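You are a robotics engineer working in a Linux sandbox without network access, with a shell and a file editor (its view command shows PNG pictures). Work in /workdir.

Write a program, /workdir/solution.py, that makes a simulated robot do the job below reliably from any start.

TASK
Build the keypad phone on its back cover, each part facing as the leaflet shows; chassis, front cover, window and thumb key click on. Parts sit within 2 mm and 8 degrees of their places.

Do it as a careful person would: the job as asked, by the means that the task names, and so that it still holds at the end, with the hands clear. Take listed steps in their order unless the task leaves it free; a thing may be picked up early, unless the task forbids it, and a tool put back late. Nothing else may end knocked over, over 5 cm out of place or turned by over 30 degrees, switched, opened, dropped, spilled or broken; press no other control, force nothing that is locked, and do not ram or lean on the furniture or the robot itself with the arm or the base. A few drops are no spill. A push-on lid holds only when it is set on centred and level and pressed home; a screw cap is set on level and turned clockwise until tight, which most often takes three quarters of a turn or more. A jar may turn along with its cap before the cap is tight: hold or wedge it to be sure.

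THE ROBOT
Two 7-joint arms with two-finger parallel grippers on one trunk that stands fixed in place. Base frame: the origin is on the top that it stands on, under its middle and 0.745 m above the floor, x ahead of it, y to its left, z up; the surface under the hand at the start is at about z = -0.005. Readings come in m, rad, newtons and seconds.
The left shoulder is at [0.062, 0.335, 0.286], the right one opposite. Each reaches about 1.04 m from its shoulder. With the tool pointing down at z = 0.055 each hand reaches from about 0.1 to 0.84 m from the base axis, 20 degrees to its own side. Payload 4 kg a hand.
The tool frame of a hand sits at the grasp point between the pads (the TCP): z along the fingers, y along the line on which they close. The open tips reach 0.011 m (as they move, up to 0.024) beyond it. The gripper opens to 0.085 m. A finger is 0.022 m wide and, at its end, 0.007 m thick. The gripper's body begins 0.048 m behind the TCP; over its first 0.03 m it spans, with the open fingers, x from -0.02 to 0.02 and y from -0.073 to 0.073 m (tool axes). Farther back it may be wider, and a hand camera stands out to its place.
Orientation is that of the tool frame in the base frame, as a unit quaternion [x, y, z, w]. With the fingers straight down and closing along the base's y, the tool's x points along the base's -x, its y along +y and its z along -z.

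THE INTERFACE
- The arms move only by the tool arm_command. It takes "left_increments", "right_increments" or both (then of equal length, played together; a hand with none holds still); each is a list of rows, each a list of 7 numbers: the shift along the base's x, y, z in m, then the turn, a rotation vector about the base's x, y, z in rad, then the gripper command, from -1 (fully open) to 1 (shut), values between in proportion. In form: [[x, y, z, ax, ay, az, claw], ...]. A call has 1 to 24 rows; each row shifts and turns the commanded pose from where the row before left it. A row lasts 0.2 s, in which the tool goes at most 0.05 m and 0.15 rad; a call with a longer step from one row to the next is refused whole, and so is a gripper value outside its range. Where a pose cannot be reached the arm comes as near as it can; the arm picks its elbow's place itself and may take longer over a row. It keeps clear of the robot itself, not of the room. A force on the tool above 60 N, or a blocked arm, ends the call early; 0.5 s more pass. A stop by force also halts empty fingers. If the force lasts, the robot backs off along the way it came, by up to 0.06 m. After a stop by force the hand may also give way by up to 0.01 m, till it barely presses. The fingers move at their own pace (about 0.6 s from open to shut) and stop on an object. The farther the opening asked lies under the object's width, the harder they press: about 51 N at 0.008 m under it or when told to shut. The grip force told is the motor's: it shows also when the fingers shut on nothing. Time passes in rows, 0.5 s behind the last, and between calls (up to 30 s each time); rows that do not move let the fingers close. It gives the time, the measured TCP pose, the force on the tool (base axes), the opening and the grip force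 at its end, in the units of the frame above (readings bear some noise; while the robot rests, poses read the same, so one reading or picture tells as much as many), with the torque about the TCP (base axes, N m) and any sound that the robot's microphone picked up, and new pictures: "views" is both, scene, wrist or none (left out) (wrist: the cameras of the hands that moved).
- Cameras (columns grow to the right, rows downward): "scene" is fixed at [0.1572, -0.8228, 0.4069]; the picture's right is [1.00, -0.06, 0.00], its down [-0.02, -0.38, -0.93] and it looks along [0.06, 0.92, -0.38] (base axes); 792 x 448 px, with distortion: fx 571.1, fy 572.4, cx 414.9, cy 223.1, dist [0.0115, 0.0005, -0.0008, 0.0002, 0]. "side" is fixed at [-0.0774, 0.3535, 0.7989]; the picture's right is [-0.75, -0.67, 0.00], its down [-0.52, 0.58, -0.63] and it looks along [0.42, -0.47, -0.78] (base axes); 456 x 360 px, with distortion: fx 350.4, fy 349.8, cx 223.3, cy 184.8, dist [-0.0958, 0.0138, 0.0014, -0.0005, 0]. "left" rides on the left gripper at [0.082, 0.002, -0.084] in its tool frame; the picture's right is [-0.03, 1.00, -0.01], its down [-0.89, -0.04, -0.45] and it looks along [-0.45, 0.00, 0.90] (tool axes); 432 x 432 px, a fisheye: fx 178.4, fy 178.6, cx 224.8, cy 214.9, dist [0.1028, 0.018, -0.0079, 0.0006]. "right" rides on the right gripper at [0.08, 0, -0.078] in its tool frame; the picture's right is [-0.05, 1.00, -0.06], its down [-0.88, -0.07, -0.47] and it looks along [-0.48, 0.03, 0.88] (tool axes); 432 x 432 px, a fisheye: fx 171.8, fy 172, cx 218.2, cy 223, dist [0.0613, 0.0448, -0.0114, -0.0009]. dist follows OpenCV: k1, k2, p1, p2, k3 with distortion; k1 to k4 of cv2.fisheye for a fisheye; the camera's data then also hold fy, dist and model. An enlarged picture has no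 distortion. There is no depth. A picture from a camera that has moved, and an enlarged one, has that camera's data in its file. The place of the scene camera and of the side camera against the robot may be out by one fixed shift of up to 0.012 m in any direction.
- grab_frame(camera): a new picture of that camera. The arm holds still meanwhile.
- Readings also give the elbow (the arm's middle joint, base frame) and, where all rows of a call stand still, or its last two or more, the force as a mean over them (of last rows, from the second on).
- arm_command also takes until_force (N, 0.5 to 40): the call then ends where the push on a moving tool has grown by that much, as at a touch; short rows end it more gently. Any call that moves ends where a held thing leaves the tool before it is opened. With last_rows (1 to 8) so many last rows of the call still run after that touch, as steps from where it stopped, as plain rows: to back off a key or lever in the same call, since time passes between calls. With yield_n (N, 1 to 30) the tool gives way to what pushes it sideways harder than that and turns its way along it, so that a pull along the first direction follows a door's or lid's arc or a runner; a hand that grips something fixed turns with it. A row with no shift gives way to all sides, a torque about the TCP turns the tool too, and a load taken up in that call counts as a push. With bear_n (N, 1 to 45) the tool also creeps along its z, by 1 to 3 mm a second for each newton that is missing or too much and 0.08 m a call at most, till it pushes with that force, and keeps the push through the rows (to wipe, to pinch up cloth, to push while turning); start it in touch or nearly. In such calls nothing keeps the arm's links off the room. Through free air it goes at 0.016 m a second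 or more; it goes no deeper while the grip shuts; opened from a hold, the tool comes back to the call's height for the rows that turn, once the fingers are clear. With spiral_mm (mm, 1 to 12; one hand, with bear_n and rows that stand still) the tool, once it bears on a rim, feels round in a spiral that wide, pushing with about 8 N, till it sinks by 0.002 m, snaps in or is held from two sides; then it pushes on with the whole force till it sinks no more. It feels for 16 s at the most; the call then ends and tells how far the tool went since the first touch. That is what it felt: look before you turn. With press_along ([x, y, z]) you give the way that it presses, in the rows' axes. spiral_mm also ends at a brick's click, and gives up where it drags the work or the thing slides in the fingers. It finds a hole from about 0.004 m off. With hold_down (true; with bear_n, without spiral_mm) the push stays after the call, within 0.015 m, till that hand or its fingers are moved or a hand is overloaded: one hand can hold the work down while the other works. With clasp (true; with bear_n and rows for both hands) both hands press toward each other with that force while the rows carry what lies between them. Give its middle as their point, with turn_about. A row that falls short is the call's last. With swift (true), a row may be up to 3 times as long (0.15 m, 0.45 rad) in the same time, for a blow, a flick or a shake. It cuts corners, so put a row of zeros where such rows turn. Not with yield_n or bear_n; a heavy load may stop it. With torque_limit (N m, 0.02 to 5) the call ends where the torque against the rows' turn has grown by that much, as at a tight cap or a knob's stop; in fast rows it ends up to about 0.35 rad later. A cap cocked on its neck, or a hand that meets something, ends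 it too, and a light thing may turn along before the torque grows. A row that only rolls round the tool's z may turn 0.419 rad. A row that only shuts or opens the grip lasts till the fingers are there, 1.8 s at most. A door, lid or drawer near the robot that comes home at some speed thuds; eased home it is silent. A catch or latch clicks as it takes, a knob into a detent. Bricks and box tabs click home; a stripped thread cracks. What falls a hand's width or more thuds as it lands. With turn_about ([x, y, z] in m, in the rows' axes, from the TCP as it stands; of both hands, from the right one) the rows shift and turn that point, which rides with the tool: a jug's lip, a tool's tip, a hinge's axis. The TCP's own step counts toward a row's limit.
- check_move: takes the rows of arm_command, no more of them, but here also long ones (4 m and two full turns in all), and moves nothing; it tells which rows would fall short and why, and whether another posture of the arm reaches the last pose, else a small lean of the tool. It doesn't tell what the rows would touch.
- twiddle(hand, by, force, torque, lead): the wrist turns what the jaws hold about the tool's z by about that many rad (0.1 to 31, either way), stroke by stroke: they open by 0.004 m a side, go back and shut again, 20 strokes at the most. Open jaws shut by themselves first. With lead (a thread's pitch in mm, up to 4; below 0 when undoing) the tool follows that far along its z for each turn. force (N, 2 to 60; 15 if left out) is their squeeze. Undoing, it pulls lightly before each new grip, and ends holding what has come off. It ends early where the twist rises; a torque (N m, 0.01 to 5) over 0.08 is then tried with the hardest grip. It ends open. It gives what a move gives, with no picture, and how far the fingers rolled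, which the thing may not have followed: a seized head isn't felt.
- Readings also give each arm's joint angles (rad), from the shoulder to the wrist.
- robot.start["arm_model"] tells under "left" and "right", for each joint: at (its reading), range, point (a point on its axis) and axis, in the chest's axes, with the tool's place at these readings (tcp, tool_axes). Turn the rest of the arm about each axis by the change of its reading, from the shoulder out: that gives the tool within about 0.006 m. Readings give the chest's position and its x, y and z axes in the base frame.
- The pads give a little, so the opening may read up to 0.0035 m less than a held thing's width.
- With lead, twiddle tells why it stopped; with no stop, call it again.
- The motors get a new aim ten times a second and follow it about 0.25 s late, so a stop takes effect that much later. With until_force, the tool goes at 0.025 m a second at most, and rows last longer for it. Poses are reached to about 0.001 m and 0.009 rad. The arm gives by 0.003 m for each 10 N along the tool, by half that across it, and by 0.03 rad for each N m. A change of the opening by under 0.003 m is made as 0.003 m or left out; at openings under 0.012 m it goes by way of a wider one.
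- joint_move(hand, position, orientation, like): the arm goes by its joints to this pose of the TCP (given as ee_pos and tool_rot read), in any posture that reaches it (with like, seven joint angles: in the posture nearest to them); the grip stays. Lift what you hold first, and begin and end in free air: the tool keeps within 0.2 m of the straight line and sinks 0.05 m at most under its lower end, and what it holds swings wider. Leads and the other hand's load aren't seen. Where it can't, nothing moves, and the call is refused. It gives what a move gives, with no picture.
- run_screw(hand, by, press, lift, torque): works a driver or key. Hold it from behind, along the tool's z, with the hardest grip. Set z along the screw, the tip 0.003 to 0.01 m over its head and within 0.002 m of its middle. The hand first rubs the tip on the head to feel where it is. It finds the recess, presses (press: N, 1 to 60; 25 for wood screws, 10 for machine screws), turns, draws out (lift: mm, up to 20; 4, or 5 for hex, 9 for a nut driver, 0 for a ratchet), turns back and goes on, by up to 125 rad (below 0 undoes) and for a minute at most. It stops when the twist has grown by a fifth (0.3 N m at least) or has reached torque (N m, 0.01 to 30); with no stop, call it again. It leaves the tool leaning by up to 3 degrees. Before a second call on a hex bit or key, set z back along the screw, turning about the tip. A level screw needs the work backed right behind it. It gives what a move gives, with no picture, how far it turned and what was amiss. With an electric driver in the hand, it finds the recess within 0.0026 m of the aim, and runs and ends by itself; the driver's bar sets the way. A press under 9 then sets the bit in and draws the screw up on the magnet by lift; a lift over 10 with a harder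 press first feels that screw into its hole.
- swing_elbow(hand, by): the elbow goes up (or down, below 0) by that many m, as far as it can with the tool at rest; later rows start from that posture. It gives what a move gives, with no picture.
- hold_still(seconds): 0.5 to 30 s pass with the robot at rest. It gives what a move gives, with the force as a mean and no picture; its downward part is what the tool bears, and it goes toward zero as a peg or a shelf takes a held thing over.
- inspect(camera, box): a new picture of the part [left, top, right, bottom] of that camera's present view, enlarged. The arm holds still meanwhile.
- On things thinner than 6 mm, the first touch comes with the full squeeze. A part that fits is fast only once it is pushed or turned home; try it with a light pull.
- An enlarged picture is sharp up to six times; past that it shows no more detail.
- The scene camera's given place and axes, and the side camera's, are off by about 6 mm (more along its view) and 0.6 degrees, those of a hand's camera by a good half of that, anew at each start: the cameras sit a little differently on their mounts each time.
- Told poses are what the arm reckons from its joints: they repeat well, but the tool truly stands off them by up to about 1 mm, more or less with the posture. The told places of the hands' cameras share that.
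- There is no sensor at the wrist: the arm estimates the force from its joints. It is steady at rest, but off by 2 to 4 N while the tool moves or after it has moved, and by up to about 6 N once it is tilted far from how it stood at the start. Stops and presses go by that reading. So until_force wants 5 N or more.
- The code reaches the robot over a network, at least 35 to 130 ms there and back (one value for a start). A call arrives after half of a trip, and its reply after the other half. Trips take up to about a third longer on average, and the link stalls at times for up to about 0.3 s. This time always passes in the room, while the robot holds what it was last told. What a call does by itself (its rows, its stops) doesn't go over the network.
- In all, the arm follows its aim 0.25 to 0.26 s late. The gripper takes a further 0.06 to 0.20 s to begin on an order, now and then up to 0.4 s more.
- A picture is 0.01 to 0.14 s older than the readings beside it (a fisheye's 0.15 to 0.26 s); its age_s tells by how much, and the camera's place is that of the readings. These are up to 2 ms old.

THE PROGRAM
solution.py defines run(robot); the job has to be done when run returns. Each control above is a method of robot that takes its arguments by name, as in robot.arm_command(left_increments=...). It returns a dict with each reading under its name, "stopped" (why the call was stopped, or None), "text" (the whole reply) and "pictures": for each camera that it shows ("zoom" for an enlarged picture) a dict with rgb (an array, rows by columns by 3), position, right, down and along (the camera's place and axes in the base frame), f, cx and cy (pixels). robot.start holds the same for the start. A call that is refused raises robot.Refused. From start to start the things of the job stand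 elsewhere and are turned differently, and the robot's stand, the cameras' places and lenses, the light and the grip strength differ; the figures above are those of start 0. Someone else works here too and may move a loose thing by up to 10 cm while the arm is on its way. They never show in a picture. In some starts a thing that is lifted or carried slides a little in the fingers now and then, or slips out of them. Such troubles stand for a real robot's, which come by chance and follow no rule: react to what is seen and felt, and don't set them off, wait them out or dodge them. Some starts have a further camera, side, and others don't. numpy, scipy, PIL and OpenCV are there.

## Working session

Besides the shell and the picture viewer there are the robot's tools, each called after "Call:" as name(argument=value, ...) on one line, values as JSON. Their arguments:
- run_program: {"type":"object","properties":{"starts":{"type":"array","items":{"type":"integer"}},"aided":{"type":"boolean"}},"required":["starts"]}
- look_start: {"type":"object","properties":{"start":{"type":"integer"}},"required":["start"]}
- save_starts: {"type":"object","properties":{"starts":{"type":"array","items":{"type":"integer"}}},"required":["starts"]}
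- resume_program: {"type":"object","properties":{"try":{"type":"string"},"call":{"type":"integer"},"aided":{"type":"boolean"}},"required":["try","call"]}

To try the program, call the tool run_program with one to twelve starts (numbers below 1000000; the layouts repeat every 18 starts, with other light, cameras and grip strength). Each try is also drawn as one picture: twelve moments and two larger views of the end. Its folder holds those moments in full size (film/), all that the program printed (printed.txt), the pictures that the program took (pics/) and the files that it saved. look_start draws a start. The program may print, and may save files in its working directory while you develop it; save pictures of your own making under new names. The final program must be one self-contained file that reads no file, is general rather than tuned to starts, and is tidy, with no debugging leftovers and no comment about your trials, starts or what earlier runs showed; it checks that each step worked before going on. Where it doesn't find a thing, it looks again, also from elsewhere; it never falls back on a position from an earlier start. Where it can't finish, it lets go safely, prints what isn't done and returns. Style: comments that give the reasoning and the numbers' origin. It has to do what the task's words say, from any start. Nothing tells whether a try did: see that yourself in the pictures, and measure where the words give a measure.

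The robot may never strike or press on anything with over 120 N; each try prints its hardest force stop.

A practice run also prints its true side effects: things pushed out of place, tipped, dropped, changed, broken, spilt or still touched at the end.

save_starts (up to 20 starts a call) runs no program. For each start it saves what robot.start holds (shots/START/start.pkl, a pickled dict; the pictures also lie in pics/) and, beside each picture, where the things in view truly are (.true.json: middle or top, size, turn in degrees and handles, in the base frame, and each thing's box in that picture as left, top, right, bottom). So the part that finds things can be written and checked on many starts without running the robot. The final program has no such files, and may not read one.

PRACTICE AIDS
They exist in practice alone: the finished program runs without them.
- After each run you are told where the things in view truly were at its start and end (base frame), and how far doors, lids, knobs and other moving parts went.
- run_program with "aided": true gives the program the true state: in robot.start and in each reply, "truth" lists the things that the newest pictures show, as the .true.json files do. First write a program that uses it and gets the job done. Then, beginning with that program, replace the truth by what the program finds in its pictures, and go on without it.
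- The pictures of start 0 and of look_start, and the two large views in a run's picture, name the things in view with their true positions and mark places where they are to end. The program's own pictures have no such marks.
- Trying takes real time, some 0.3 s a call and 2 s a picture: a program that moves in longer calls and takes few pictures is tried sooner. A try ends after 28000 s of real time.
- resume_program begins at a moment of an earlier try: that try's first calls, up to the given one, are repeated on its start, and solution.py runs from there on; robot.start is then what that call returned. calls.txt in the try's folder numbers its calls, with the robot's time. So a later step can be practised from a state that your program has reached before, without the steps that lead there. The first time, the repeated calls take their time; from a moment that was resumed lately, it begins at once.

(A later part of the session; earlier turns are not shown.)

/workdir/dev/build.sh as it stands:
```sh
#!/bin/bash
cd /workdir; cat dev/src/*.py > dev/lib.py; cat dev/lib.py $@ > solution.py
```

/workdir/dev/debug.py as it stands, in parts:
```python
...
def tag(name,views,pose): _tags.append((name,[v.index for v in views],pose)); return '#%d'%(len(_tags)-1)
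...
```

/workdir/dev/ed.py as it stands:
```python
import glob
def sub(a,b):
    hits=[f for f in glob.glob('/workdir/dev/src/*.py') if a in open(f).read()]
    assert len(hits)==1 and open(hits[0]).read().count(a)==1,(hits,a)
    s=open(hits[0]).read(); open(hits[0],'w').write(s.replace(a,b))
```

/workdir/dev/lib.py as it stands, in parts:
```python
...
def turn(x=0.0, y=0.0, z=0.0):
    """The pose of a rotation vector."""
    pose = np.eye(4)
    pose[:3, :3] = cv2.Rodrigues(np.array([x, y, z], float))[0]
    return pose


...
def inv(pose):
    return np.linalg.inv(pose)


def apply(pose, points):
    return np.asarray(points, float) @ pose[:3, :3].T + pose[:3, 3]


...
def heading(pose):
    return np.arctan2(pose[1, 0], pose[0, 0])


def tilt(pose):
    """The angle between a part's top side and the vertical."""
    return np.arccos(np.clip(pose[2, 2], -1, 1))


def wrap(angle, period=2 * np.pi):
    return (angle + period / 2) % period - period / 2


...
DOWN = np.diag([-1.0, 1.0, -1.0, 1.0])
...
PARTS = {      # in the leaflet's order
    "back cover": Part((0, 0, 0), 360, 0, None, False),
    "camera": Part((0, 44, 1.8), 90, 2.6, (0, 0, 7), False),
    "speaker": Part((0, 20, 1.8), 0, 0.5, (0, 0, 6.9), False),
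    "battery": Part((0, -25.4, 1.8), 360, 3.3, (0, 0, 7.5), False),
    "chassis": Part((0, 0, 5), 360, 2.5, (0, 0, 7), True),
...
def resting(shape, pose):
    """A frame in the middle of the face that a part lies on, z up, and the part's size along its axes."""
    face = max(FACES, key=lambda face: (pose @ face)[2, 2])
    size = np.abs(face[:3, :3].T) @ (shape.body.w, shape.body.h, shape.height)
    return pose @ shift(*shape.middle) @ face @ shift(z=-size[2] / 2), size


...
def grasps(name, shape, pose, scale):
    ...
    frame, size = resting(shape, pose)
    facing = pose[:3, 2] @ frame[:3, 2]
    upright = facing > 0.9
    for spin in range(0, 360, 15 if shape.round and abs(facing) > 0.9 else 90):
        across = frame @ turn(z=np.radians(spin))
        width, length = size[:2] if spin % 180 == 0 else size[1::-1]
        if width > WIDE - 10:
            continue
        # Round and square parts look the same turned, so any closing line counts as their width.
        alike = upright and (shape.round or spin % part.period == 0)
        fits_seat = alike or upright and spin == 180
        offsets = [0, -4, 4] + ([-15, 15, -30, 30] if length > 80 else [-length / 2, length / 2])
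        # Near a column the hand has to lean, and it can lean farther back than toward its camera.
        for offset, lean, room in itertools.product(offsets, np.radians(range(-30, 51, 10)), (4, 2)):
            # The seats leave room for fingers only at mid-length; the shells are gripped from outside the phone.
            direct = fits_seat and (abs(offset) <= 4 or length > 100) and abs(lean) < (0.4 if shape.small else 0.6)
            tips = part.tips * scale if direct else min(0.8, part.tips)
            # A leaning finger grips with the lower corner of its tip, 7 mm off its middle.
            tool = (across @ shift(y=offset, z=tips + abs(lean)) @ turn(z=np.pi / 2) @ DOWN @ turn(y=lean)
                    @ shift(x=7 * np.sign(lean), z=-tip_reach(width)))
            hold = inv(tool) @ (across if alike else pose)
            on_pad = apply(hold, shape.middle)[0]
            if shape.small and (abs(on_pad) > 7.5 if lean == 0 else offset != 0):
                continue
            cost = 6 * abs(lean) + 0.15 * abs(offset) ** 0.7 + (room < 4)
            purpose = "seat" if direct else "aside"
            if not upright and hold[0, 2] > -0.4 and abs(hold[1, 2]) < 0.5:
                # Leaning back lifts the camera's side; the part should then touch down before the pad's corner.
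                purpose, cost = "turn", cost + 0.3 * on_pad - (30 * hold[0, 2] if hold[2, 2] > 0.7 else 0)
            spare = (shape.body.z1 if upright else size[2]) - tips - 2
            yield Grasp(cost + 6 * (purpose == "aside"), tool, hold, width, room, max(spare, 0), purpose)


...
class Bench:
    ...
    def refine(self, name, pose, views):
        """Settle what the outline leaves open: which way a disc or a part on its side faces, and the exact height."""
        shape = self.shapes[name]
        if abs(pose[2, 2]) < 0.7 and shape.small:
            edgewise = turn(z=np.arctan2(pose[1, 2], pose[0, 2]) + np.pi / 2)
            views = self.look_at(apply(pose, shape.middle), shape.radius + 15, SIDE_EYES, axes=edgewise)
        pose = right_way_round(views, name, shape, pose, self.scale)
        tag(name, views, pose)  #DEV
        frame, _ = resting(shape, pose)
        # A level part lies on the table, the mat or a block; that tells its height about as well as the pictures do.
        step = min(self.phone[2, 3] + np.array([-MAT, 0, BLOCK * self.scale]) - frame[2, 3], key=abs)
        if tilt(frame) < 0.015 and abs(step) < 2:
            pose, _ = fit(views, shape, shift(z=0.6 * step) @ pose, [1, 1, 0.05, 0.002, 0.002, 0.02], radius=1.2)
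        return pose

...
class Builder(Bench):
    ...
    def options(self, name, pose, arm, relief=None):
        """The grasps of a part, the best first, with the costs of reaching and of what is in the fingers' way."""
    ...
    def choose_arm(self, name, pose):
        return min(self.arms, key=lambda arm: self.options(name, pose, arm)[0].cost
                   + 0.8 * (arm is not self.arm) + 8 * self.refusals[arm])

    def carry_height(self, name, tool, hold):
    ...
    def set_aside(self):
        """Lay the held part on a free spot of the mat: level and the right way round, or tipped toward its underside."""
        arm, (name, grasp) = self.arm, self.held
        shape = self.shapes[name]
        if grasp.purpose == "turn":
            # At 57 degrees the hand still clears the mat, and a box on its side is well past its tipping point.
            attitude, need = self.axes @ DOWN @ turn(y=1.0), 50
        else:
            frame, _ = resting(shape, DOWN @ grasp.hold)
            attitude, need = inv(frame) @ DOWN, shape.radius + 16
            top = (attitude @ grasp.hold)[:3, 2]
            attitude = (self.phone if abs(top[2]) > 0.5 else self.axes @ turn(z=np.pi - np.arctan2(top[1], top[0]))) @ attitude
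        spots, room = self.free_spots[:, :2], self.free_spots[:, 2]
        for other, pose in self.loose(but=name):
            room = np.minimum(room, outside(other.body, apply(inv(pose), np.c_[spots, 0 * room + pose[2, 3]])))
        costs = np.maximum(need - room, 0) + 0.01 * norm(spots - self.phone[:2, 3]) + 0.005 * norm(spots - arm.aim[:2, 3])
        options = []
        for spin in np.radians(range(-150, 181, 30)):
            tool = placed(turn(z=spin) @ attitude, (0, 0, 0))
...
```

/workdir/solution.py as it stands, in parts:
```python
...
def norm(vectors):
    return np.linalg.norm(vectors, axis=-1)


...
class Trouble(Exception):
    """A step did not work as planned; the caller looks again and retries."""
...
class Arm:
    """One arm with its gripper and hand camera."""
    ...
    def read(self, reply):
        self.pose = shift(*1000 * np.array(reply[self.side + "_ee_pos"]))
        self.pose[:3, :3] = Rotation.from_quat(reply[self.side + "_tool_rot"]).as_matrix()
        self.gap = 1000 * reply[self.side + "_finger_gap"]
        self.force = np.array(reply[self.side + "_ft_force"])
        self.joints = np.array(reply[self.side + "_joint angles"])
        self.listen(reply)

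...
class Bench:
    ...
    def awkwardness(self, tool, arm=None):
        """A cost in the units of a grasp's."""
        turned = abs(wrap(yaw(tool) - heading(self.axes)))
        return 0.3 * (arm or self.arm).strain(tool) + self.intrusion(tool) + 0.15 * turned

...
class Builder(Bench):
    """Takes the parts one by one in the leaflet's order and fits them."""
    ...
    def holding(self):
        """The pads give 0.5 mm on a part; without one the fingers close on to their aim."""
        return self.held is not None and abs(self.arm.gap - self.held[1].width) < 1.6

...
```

```bash
cd /workdir && cat > dev/_e.py <<'E'
from ed import sub
sub('''            frame, _ = resting(shape, DOWN @ grasp.hold)
            attitude, need = inv(frame) @ DOWN, shape.radius + 16
''','''            frame, _ = resting(shape, grasp.tool @ grasp.hold)
            attitude, need = inv(frame) @ grasp.tool, shape.radius + 16
''')
sub('''            if not upright and hold[0, 2] > -0.4 and abs(hold[1, 2]) < 0.5:''','''            if not upright and lean < 0.2 and hold[0, 2] > -0.4 and abs(hold[1, 2]) < 0.5:''')
sub('''            hold = inv(tool) @ (across if alike else pose)
''','''            hold = inv(tool) @ (across if alike else pose)
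''')
sub('''        # Round and square parts look the same turned, so any closing line counts as their width.
        alike = upright and (shape.round or spin % part.period == 0)
        fits_seat = alike or upright and spin == 180
''','''        # A round part looks the same turned, so any closing line counts as its width.
        alike = upright and shape.round
        fits_seat = alike or upright and spin % 180 == 0
''')
sub('''        tag(name, views, pose)  #DEV
        frame, _ = resting(shape, pose)
''','''        if 0 < PARTS[name].period < 360 and tilt(pose) < 0.8:      # of the turns that look alike, the nearest to the phone's
            turned = heading(pose) - heading(self.phone)
            pose = pose @ turn(z=wrap(turned, np.radians(PARTS[name].period)) - turned)
        tag(name, views, pose)  #DEV
        frame, _ = resting(shape, pose)
''')
sub('''        return min(self.arms, key=lambda arm: self.options(name, pose, arm)[0].cost
                   + 0.8 * (arm is not self.arm) + 8 * self.refusals[arm])
''','''        def cost(arm):
            # If the robot stands askew, one shoulder is near the wall behind the leaflet and its elbow can swing into it.
            forward = max(0, apply(inv(self.axes), arm.shoulder)[0] + 40)
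            return self.options(name, pose, arm)[0].cost + 0.8 * (arm is not self.arm) + 8 * self.refusals[arm] + 0.07 * forward

        return min(self.arms, key=cost)
''')
E
dev/py dev/_e.py && dev/build.sh dev/debug.py; cat /tmp/pin.txt; python3 dev/summ.py 035 | grep -v "elbow\|gains" | sed -n '/start129/,$p' | cut -c1-150; grep -c elbow runs/035*/log.txt; grep -h -B1 -A3 "aside" runs/035_start138/log.txt | cut -c1-150
```

```text
10 chassis 0.85 [ 2.1 -0.3 -3. ] dyaw -0.3 tilt 0 +0.0  3.1s
camera       min 0.57  6.7  6.6  6.5  7.0  5.5  6.8  7.7  7.4  7.1  6.9  7.1  6.6  0.0  7.0  6.9  7.1  7.3  7.9
speaker      min 0.62  7.0  0.1  0.2  0.5 -0.4  7.1  0.7 -0.4  4.5  0.6 -0.2 -0.3 -0.3  0.4 -0.4  0.3  0.0 -0.1
battery      min 0.55  6.8  7.1  0.6  6.9  6.9  6.9  7.5  7.4  7.2  7.3  7.0  6.7  7.0  7.3  6.7  7.0  7.1  6.7
chassis      min 0.66 -0.3  0.0 -1.6 -0.4 -0.7 -0.5  0.1 -0.4  0.1 -0.0  0.0 -0.3 -0.3 -1.3 -0.4 -0.4 -1.6 -0.1
earpiece     min 0.48  0.2  0.1  6.8  6.7 -0.2  0.5  0.1  7.0 -0.1  4.2  6.9 -0.3  0.6  0.1  7.6  6.9  7.1  6.8
buzzer       min 0.52  0.1 -0.2  7.0  6.8  0.1  0.4 -0.8  6.9 -0.4 -0.5  7.3 -0.0 -0.0  0.0  6.9  6.9  7.1  6.2
board        min 0.53  6.9  7.0  6.9  7.0  6.9  7.0  6.6  6.9  6.9  6.4  6.9  6.8  6.9  7.1  7.1  7.1  6.9  6.8
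keypad       min 0.60  7.1  7.1  7.0  7.2  7.2  7.7  7.0  0.7  7.0  6.8 -0.0  7.3  7.4  7.0  5.5  6.9  6.0  5.9
screen       min 0.64  7.5  7.1  7.0  6.4  6.9  7.1  6.9  7.6  6.8  7.1  7.3  7.6  6.4  7.7  7.3  7.2  7.3  7.2
front cover  min 0.46 -0.3  0.1  0.1 -0.2 -0.2 -0.4  0.4 -0.1  0.2 -4.0 -0.1 -0.5  0.0 -0.1 -0.1  0.2  0.2 -0.1
window       min 0.58  0.0  7.3  7.0  6.4  7.0  7.1  6.9  7.6  6.9  7.3  7.1  7.3  6.8  6.9  6.9  7.2  7.0  6.9
thumb key    min 0.43 -0.1  0.3 -0.1  7.1  0.3  0.1 -0.3 -0.4  6.7  0.1  6.7 -0.4  0.2 -0.2  0.2  0.2 -0.7 -0.5
### 035_start129
  battery : !! None stopped in row 2 (left hand): the held thing left the tool; the commanded pose is now the measured one
  battery : TROUBLE battery stopped in row 2 (left hand): the held thing left the tool; the 
  board : off board 0.59 [ 0.3 0 1.3 0.3 -2.8 0 ] [0.31 2.63]
  board : press [ 0.2 -1.07 -1.19] [-0.5 1.3 11. ] False
  screen : grasp 8.6 aside room 4 hold [ 7.12 0 22.61] yaw,lean [-91.67 0.33]
  screen : aside [270.05 31.27 26.31] -92.0629478729306 [ 0.35 0.66 -0.51 2.36 -0.65 -0.06 -1.61]
  screen : no way x 2
  window : held 0.42 [ 0.2 0.6 0.1 0 -0.1 0 ] slid 0.55 3.1 [ 0.8 0.1 2.7 0 3.4 0 ]
  window : no way x 2
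  snaps 4 == end t=901 @632
### 035_start138
  camera : grasp 9.4 aside room 4 hold [ 7.66 0 25.24] yaw,lean [134.31 30.02]
  camera : there 0.84 [-0.2 -1.2 0 0 0 -0.1] #2
  camera : aside [184.74 101.49 20.9 ] -15.783432777185022 [ 1.58 0.84 -0.06 1.76 0.73 0.87 0.67]
  camera : no way x 18
  snaps 4 == end t=991 @658
### 035_start40
  snaps 4 == end t=823 @571
runs/035_start102/log.txt:28
runs/035_start129/log.txt:10
runs/035_start138/log.txt:17
runs/035_start40/log.txt:6
   no way right [ 78.98 247.43  28.3 ] [134.31  30.02] right hand would fall short: row 2, 3, 4, 5, 6, 7, 8, 9, 10 (row 2: the arm would meet the othe
 grasp 9.4 aside room 4 hold [ 7.66  0.   25.24] yaw,lean [134.31  30.02]
  there 0.84 [-0.2 -1.2 -0.   0.  -0.  -0.1] #2
  grip 12.0 of 12.2 [-0.4 -0.8  0.4 -0.1  0.6 -0.3] [ 0.  -0.3  0.6] @114
   no way right [ 94.7  158.66  20.9 ] [14.22 30.03] right hand would fall short: row 11, 12, 13, 14, 15 (row 11: the arm would meet the robot's body;
   no way right [184.74 101.49  20.9 ] [-15.78  30.03] right hand would fall short: row 7, 8, 9, 10, 11 (row 7: the arm would meet the other arm; shor
 aside [184.74 101.49  20.9 ] -15.783432777185022 [ 1.58  0.84 -0.06  1.76  0.73  0.87  0.67]
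  lower [-0.24 -0.59  0.2 ] behind 1.5 [-1.9 -1.2  5.1] gap 12.0 @125
== camera t=264 @128
   elbow [ 0.93  0.82 -0.67  1.6   0.6   0.93  2.09] [ 1.19  0.72 -0.22  1.61  0.19  0.83  2.42] [ 0.3  0.3  0.3 -0.   0.1  0. ]
```

```bash
cd /workdir && cat > dev/_e.py <<'E'
from ed import sub
sub('''self.awkwardness(goal) + 0.5 * abs(spin), goal))''','''self.awkwardness(goal) + (0.5 + 4 * seems_symmetric(name)) * abs(spin), goal))''')
sub('''        # A part that only looks symmetric is best turned no more than it has to be.
        care = 1.0 if 0 < PARTS[name].period < 360 else 0.05
''','''        care = 1.0 if seems_symmetric(name) else 0.05
''')
sub("if 0 < PARTS[name].period < 360 and tilt(pose) < 0.8:","if seems_symmetric(name) and tilt(pose) < 0.8:")
sub('''def tip_reach(gap):''','''def seems_symmetric(name):
    """Such a part may yet have a right way round, so it is turned no more than it has to be."""
    return 0 < PARTS[name].period < 360


def tip_reach(gap):''')
E
dev/py dev/_e.py; cat > dev/torture.py <<'E'

_B=[None]; _rng=np.random.default_rng(); _drops=Counter()
_init=Builder.__init__
def _i(s,r): _init(s,r); _B[0]=s
Builder.__init__=_i
_follow=Arm.follow
def _f(s,*path,pace=Arm.ROW_MM,rest=0,**o):
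    b=_B[0]
    if b and b.held and b.holding() and pace in (8,20) and _drops[b.held[0]]<2 and _rng.random()<(.4 if pace==20 else .06):
        rows=[]
        for start,goal in zip([s.aim,*path],path):
            row=s.row(start,goal); count=max(1,int(np.ceil(max(1000*norm(row[:3])/pace,norm(row[3:6])/s.ROW_RAD))))
            rows+=[[*(row[:6]/count).tolist(),float(row[6])] for _ in range(count)]
        k=int(len(rows)*_rng.random()**.6); rows=(rows+[[0]*6+[rows[0][6]] for _ in range(2)])[:k+2]
        for r in rows[k:]: r[6]=1-2*(b.held[1].width+4)/85
        for i in range(0,len(rows),24):
            rep=s.robot.arm_command(**{s.side+'_increments':rows[i:i+24]}); s.read(rep)
            if rep['stopped']: break
        s.aim=s.pose; _drops[b.held[0]]+=1
        raise Trouble('DROP %s'%np.round(apply(inv(b.phone),s.pose[:3,3])))
    return _follow(s,*path,pace=pace,rest=rest,**o)
Arm.follow=_f
def print(*a,**k):
    import builtins
    if 'file' in k or 'DROP' not in str(a[0]): builtins.print(*a,**k)
E
dev/build.sh dev/debug.py dev/torture.py
```

```text
(no output)
```

Call:
run_program(starts=[102,104,106,110,115,117])

```text
start 102: the program ran to its end; ended at 2341 s after 1512 calls; force stops 0; side effects: none; picture: runs/036_start102/film.png
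truly, at the start (base frame, m): phone battery middle [0.173, 0.164, 0.005], turned -44.0 degrees; loudspeaker middle [0.138, 0.197, -0.002], turned -33.0 degrees; camera module middle [0.074, 0.252, 0.005], turned -46.0 degrees; buzzer motor middle [0.272, 0.035, -0.002], turned -60.0 degrees; earpiece middle [0.298, 0.007, -0.002], turned -46.0 degrees; main board middle [0.254, -0.073, 0.004], turned -59.0 degrees; screen module middle [0.277, -0.138, 0.003], turned -43.0 degrees; keypad middle [0.329, -0.102, 0.006], turned -46.0 degrees; chassis middle [0.029, 0.183, 0.001], turned -35.0 degrees; front cover middle [0.1, 0.087, 0.0], turned -52.0 degrees; screen window middle [0.312, -0.212, 0.003], turned -48.0 degrees; thumb key middle [0.368, -0.035, -0.003], turned 70.0 degrees; keypad phone leaflet middle [0.409, 0.177, 0.132], turned -44.0 degrees; back cover middle [0.176, 0.019, -0.002], turned -46.0 degrees
truly, at the end (base frame, m): phone battery middle [0.159, 0.002, 0.0], turned -46.0 degrees; loudspeaker middle [0.192, 0.033, 0.0], turned 5.0 degrees; camera module middle [0.209, 0.05, 0.0], turned -46.0 degrees; buzzer motor middle [0.202, 0.062, 0.01], turned 177.0 degrees; earpiece middle [0.217, 0.046, 0.01], turned -46.0 degrees; main board middle [0.171, 0.013, 0.009], turned -46.0 degrees; screen module middle [0.188, 0.03, 0.012], turned -46.0 degrees; keypad middle [0.154, -0.004, 0.014], turned -46.0 degrees; chassis middle [0.177, 0.019, 0.007], turned -46.0 degrees; front cover middle [0.177, 0.019, 0.012], turned -46.0 degrees; screen window middle [0.188, 0.03, 0.018], turned -46.0 degrees; thumb key middle [0.162, 0.004, 0.019], turned 100.0 degrees
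buzzer: it has been moved
buzzer: it has been moved
buzzer: it has been moved
buzzer: it is not to be seen
buzzer: it has been moved
buzzer: the right arm finds no way to picture the bench
buzzer: it is not to be seen
The phone is built.

start 104: the program ran to its end; ended at 1206 s after 896 calls; force stops 0; side effects: none; picture: runs/036_start104/film.png
truly, at the start (base frame, m): phone battery middle [0.364, 0.088, 0.014], turned -95.0 degrees; loudspeaker middle [0.366, 0.174, 0.007], turned -82.0 degrees; camera module middle [0.366, 0.206, 0.014], turned -89.0 degrees; buzzer motor middle [0.372, -0.126, 0.014], turned -89.0 degrees; earpiece middle [0.373, -0.181, 0.014], turned -89.0 degrees; main board middle [0.256, -0.14, 0.013], turned -79.0 degrees; screen module middle [0.24, -0.22, 0.013], turned -101.0 degrees; keypad middle [0.308, -0.192, 0.014], turned -94.0 degrees; chassis middle [0.237, 0.228, 0.011], turned 83.0 degrees; front cover middle [0.281, 0.112, 0.009], turned 178.0 degrees; screen window middle [0.248, -0.281, 0.012], turned -91.0 degrees; thumb key middle [0.3, -0.271, 0.006], turned -87.0 degrees; keypad phone leaflet middle [0.533, 0.047, 0.13], turned -87.0 degrees; back cover middle [0.283, -0.028, 0.008], turned -89.0 degrees
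truly, at the end (base frame, m): phone battery middle [0.259, -0.028, 0.009], turned -89.0 degrees; loudspeaker middle [0.303, -0.027, 0.009], turned -65.0 degrees; camera module middle [0.327, -0.027, 0.009], turned -89.0 degrees; buzzer motor middle [0.33, -0.015, 0.019], turned -178.0 degrees; earpiece middle [0.33, -0.036, 0.019], turned -89.0 degrees; main board middle [0.275, -0.028, 0.018], turned -89.0 degrees; screen module middle [0.299, -0.028, 0.021], turned -89.0 degrees; keypad middle [0.251, -0.028, 0.023], turned -89.0 degrees; chassis middle [0.283, -0.028, 0.015], turned -89.0 degrees; front cover middle [0.283, -0.028, 0.021], turned -89.0 degrees; screen window middle [0.298, -0.028, 0.027], turned -88.0 degrees; thumb key middle [0.262, -0.028, 0.028], turned -168.0 degrees
speaker: the fingers stand on something
The phone is built.

start 106: the program ran to its end; ended at 1242 s after 846 calls; force stops 0; side effects: none; picture: runs/036_start106/film.png
truly, at the start (base frame, m): phone battery middle [0.407, 0.091, 0.009], turned -80.0 degrees; loudspeaker middle [0.362, 0.209, 0.002], turned -100.0 degrees; camera module middle [0.412, 0.211, 0.009], turned -97.0 degrees; buzzer motor middle [0.372, -0.116, 0.008], turned -97.0 degrees; earpiece middle [0.365, -0.169, 0.008], turned -97.0 degrees; main board middle [0.233, -0.116, 0.008], turned -80.0 degrees; screen module middle [0.215, -0.186, 0.007], turned -94.0 degrees; keypad middle [0.293, -0.174, 0.009], turned -97.0 degrees; chassis middle [0.287, 0.293, 0.004], turned 139.0 degrees; front cover middle [0.292, 0.087, 0.004], turned 68.0 degrees; screen window middle [0.22, -0.254, 0.007], turned -103.0 degrees; thumb key middle [0.334, -0.242, 0.001], turned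 -150.0 degrees; keypad phone leaflet middle [0.554, 0.009, 0.136], turned -96.0 degrees; back cover middle [0.298, -0.008, 0.002], turned -97.0 degrees; blue small plug middle [0.295, 0.398, -0.001], turned 131.0 degrees; green round plug middle [0.363, 0.43, 0.0], turned 173.0 degrees
truly, at the end (base frame, m): phone battery middle [0.274, -0.005, 0.004], turned -97.0 degrees; loudspeaker middle [0.317, -0.011, 0.004], turned -105.0 degrees; camera module middle [0.34, -0.013, 0.004], turned 83.0 degrees; buzzer motor middle [0.345, 0.0, 0.013], turned -176.0 degrees; earpiece middle [0.342, -0.022, 0.013], turned -96.0 degrees; main board middle [0.289, -0.007, 0.013], turned -96.0 degrees; screen module middle [0.312, -0.01, 0.015], turned -96.0 degrees; keypad middle [0.265, -0.004, 0.018], turned -96.0 degrees; chassis middle [0.298, -0.008, 0.01], turned -96.0 degrees; front cover middle [0.298, -0.008, 0.016], turned -96.0 degrees; screen window middle [0.313, -0.009, 0.021], turned -96.0 degrees; thumb key middle [0.276, -0.005, 0.022], turned -155.0 degrees
The phone is built.

start 110: the program ran to its end; ended at 1322 s after 984 calls; force stops 0; side effects: none; picture: runs/036_start110/film.png
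truly, at the start (base frame, m): phone battery middle [0.322, 0.18, 0.003], turned -111.0 degrees; loudspeaker middle [0.379, 0.153, 0.003], turned -97.0 degrees; camera module middle [0.388, 0.23, 0.01], turned -96.0 degrees; buzzer motor middle [0.355, -0.092, 0.009], turned -96.0 degrees; earpiece middle [0.35, -0.145, 0.009], turned -96.0 degrees; main board middle [0.249, -0.093, 0.009], turned -98.0 degrees; screen module middle [0.203, -0.157, 0.008], turned -118.0 degrees; keypad middle [0.289, -0.18, 0.011], turned -93.0 degrees; chassis middle [0.254, 0.319, 0.004], turned 127.0 degrees; front cover middle [0.294, 0.095, 0.005], turned -108.0 degrees; screen window middle [0.211, -0.227, 0.007], turned -101.0 degrees; thumb key middle [0.256, -0.215, 0.002], turned -24.0 degrees; keypad phone leaflet middle [0.521, -0.13, 0.125], turned -95.0 degrees; back cover middle [0.281, 0.013, 0.003], turned -96.0 degrees; green round plug middle [0.338, 0.452, 0.001], turned 174.0 degrees; blue small plug middle [0.283, 0.49, 0.0], turned -157.0 degrees
truly, at the end (base frame, m): phone battery middle [0.257, 0.016, 0.005], turned -97.0 degrees; loudspeaker middle [0.3, 0.01, 0.005], turned -63.0 degrees; camera module middle [0.323, 0.008, 0.005], turned -7.0 degrees; buzzer motor middle [0.327, 0.02, 0.014], turned -52.0 degrees; earpiece middle [0.325, -0.001, 0.014], turned -96.0 degrees; main board middle [0.273, 0.013, 0.014], turned -96.0 degrees; screen module middle [0.295, 0.01, 0.016], turned -96.0 degrees; keypad middle [0.25, 0.016, 0.018], turned -96.0 degrees; chassis middle [0.281, 0.013, 0.011], turned -96.0 degrees; front cover middle [0.281, 0.013, 0.016], turned -96.0 degrees; screen window middle [0.295, 0.011, 0.022], turned -96.0 degrees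; thumb key middle [0.26, 0.015, 0.023], turned -29.0 degrees
speaker: the fingers closed to 16.8 mm instead of 19.3
speaker: the fingers closed to 16.8 mm instead of 19.3
speaker: the fingers closed to 16.0 mm instead of 19.3
The phone is built.

start 115: the program ran to its end; ended at 1707 s after 1343 calls; force stops 1, the hardest at 64 N; side effects: none; picture: runs/036_start115/film.png
truly, at the start (base frame, m): phone battery middle [0.374, 0.14, 0.01], turned -84.0 degrees; loudspeaker middle [0.336, 0.187, 0.003], turned -86.0 degrees; camera module middle [0.367, 0.201, 0.01], turned -93.0 degrees; buzzer motor middle [0.394, -0.052, 0.009], turned -84.0 degrees; earpiece middle [0.4, -0.103, 0.009], turned -84.0 degrees; main board middle [0.305, -0.063, 0.009], turned -77.0 degrees; screen module middle [0.269, -0.146, 0.008], turned -84.0 degrees; keypad middle [0.34, -0.181, 0.004], turned -89.0 degrees; chassis middle [0.276, 0.105, 0.006], turned -75.0 degrees; front cover middle [0.266, 0.256, 0.005], turned 152.0 degrees; screen window middle [0.283, -0.206, 0.007], turned -81.0 degrees; thumb key middle [0.364, -0.105, 0.002], turned -151.0 degrees; keypad phone leaflet middle [0.542, 0.069, 0.125], turned -85.0 degrees; green round plug middle [0.267, 0.475, 0.001], turned -174.0 degrees; blue small plug middle [0.195, 0.45, 0.0], turned 167.0 degrees; back cover middle [0.302, 0.033, 0.003], turned -84.0 degrees
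truly, at the end (base frame, m): phone battery middle [0.279, 0.031, 0.005], turned -84.0 degrees; loudspeaker middle [0.321, 0.034, 0.005], turned 44.0 degrees; camera module middle [0.343, 0.036, 0.005], turned 96.0 degrees; buzzer motor middle [0.345, 0.049, 0.014], turned 44.0 degrees; earpiece middle [0.347, 0.028, 0.014], turned -85.0 degrees; main board middle [0.294, 0.031, 0.013], turned -85.0 degrees; screen module middle [0.316, 0.033, 0.016], turned -85.0 degrees; keypad middle [0.271, 0.029, 0.018], turned -85.0 degrees; chassis middle [0.302, 0.032, 0.011], turned -85.0 degrees; front cover middle [0.302, 0.032, 0.016], turned -84.0 degrees; screen window middle [0.316, 0.034, 0.021], turned -85.0 degrees; thumb key middle [0.282, 0.03, 0.022], turned -144.0 degrees
camera: stopped in row 5 (left hand): the force on the tool changed by as much as was asked; the commanded pose now lies on the row's line, as far along as the tool got
camera: it has been moved
camera: it found no way there; nothing moved
camera: it found no way there; nothing moved
The phone is built.

start 117: the program ran to its end; ended at 1408 s after 1051 calls; force stops 0; side effects: none; picture: runs/036_start117/film.png
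truly, at the start (base frame, m): phone battery middle [0.417, 0.017, 0.013], turned -78.0 degrees; loudspeaker middle [0.362, 0.13, 0.005], turned -66.0 degrees; camera module middle [0.4, 0.143, 0.013], turned -87.0 degrees; buzzer motor middle [0.374, -0.234, 0.005], turned -84.0 degrees; earpiece middle [0.407, -0.206, 0.006], turned -52.0 degrees; main board middle [0.303, -0.214, 0.012], turned -86.0 degrees; screen module middle [0.28, -0.292, 0.011], turned -92.0 degrees; keypad middle [0.359, -0.284, 0.014], turned -87.0 degrees; chassis middle [0.301, 0.06, 0.009], turned -94.0 degrees; front cover middle [0.284, 0.248, 0.003], turned -80.0 degrees; screen window middle [0.273, -0.365, 0.01], turned -90.0 degrees; thumb key middle [0.406, -0.301, 0.004], turned 107.0 degrees; keypad phone leaflet middle [0.57, -0.104, 0.121], turned -85.0 degrees; green round plug middle [0.311, 0.342, 0.003], turned -177.0 degrees; back cover middle [0.325, -0.1, 0.006], turned -87.0 degrees; blue small plug middle [0.261, 0.361, 0.002], turned 128.0 degrees
truly, at the end (base frame, m): phone battery middle [0.3, -0.102, 0.008], turned -87.0 degrees; loudspeaker middle [0.345, -0.1, 0.007], turned -138.0 degrees; camera module middle [0.369, -0.098, 0.008], turned -86.0 degrees; main board middle [0.316, -0.101, 0.017], turned -87.0 degrees; screen module middle [0.34, -0.1, 0.019], turned -87.0 degrees; keypad middle [0.292, -0.103, 0.022], turned -87.0 degrees; chassis middle [0.325, -0.1, 0.014], turned -87.0 degrees; front cover middle [0.325, -0.1, 0.02], turned -87.0 degrees; screen window middle [0.34, -0.1, 0.025], turned -87.0 degrees; thumb key middle [0.304, -0.102, 0.026], turned 125.0 degrees
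board: stopped in row 9 (right hand): the held thing left the tool; the commanded pose is now the measured one
window: stopped in row 8 (right hand): the held thing left the tool; the commanded pose is now the measured one
The phone is built.
```

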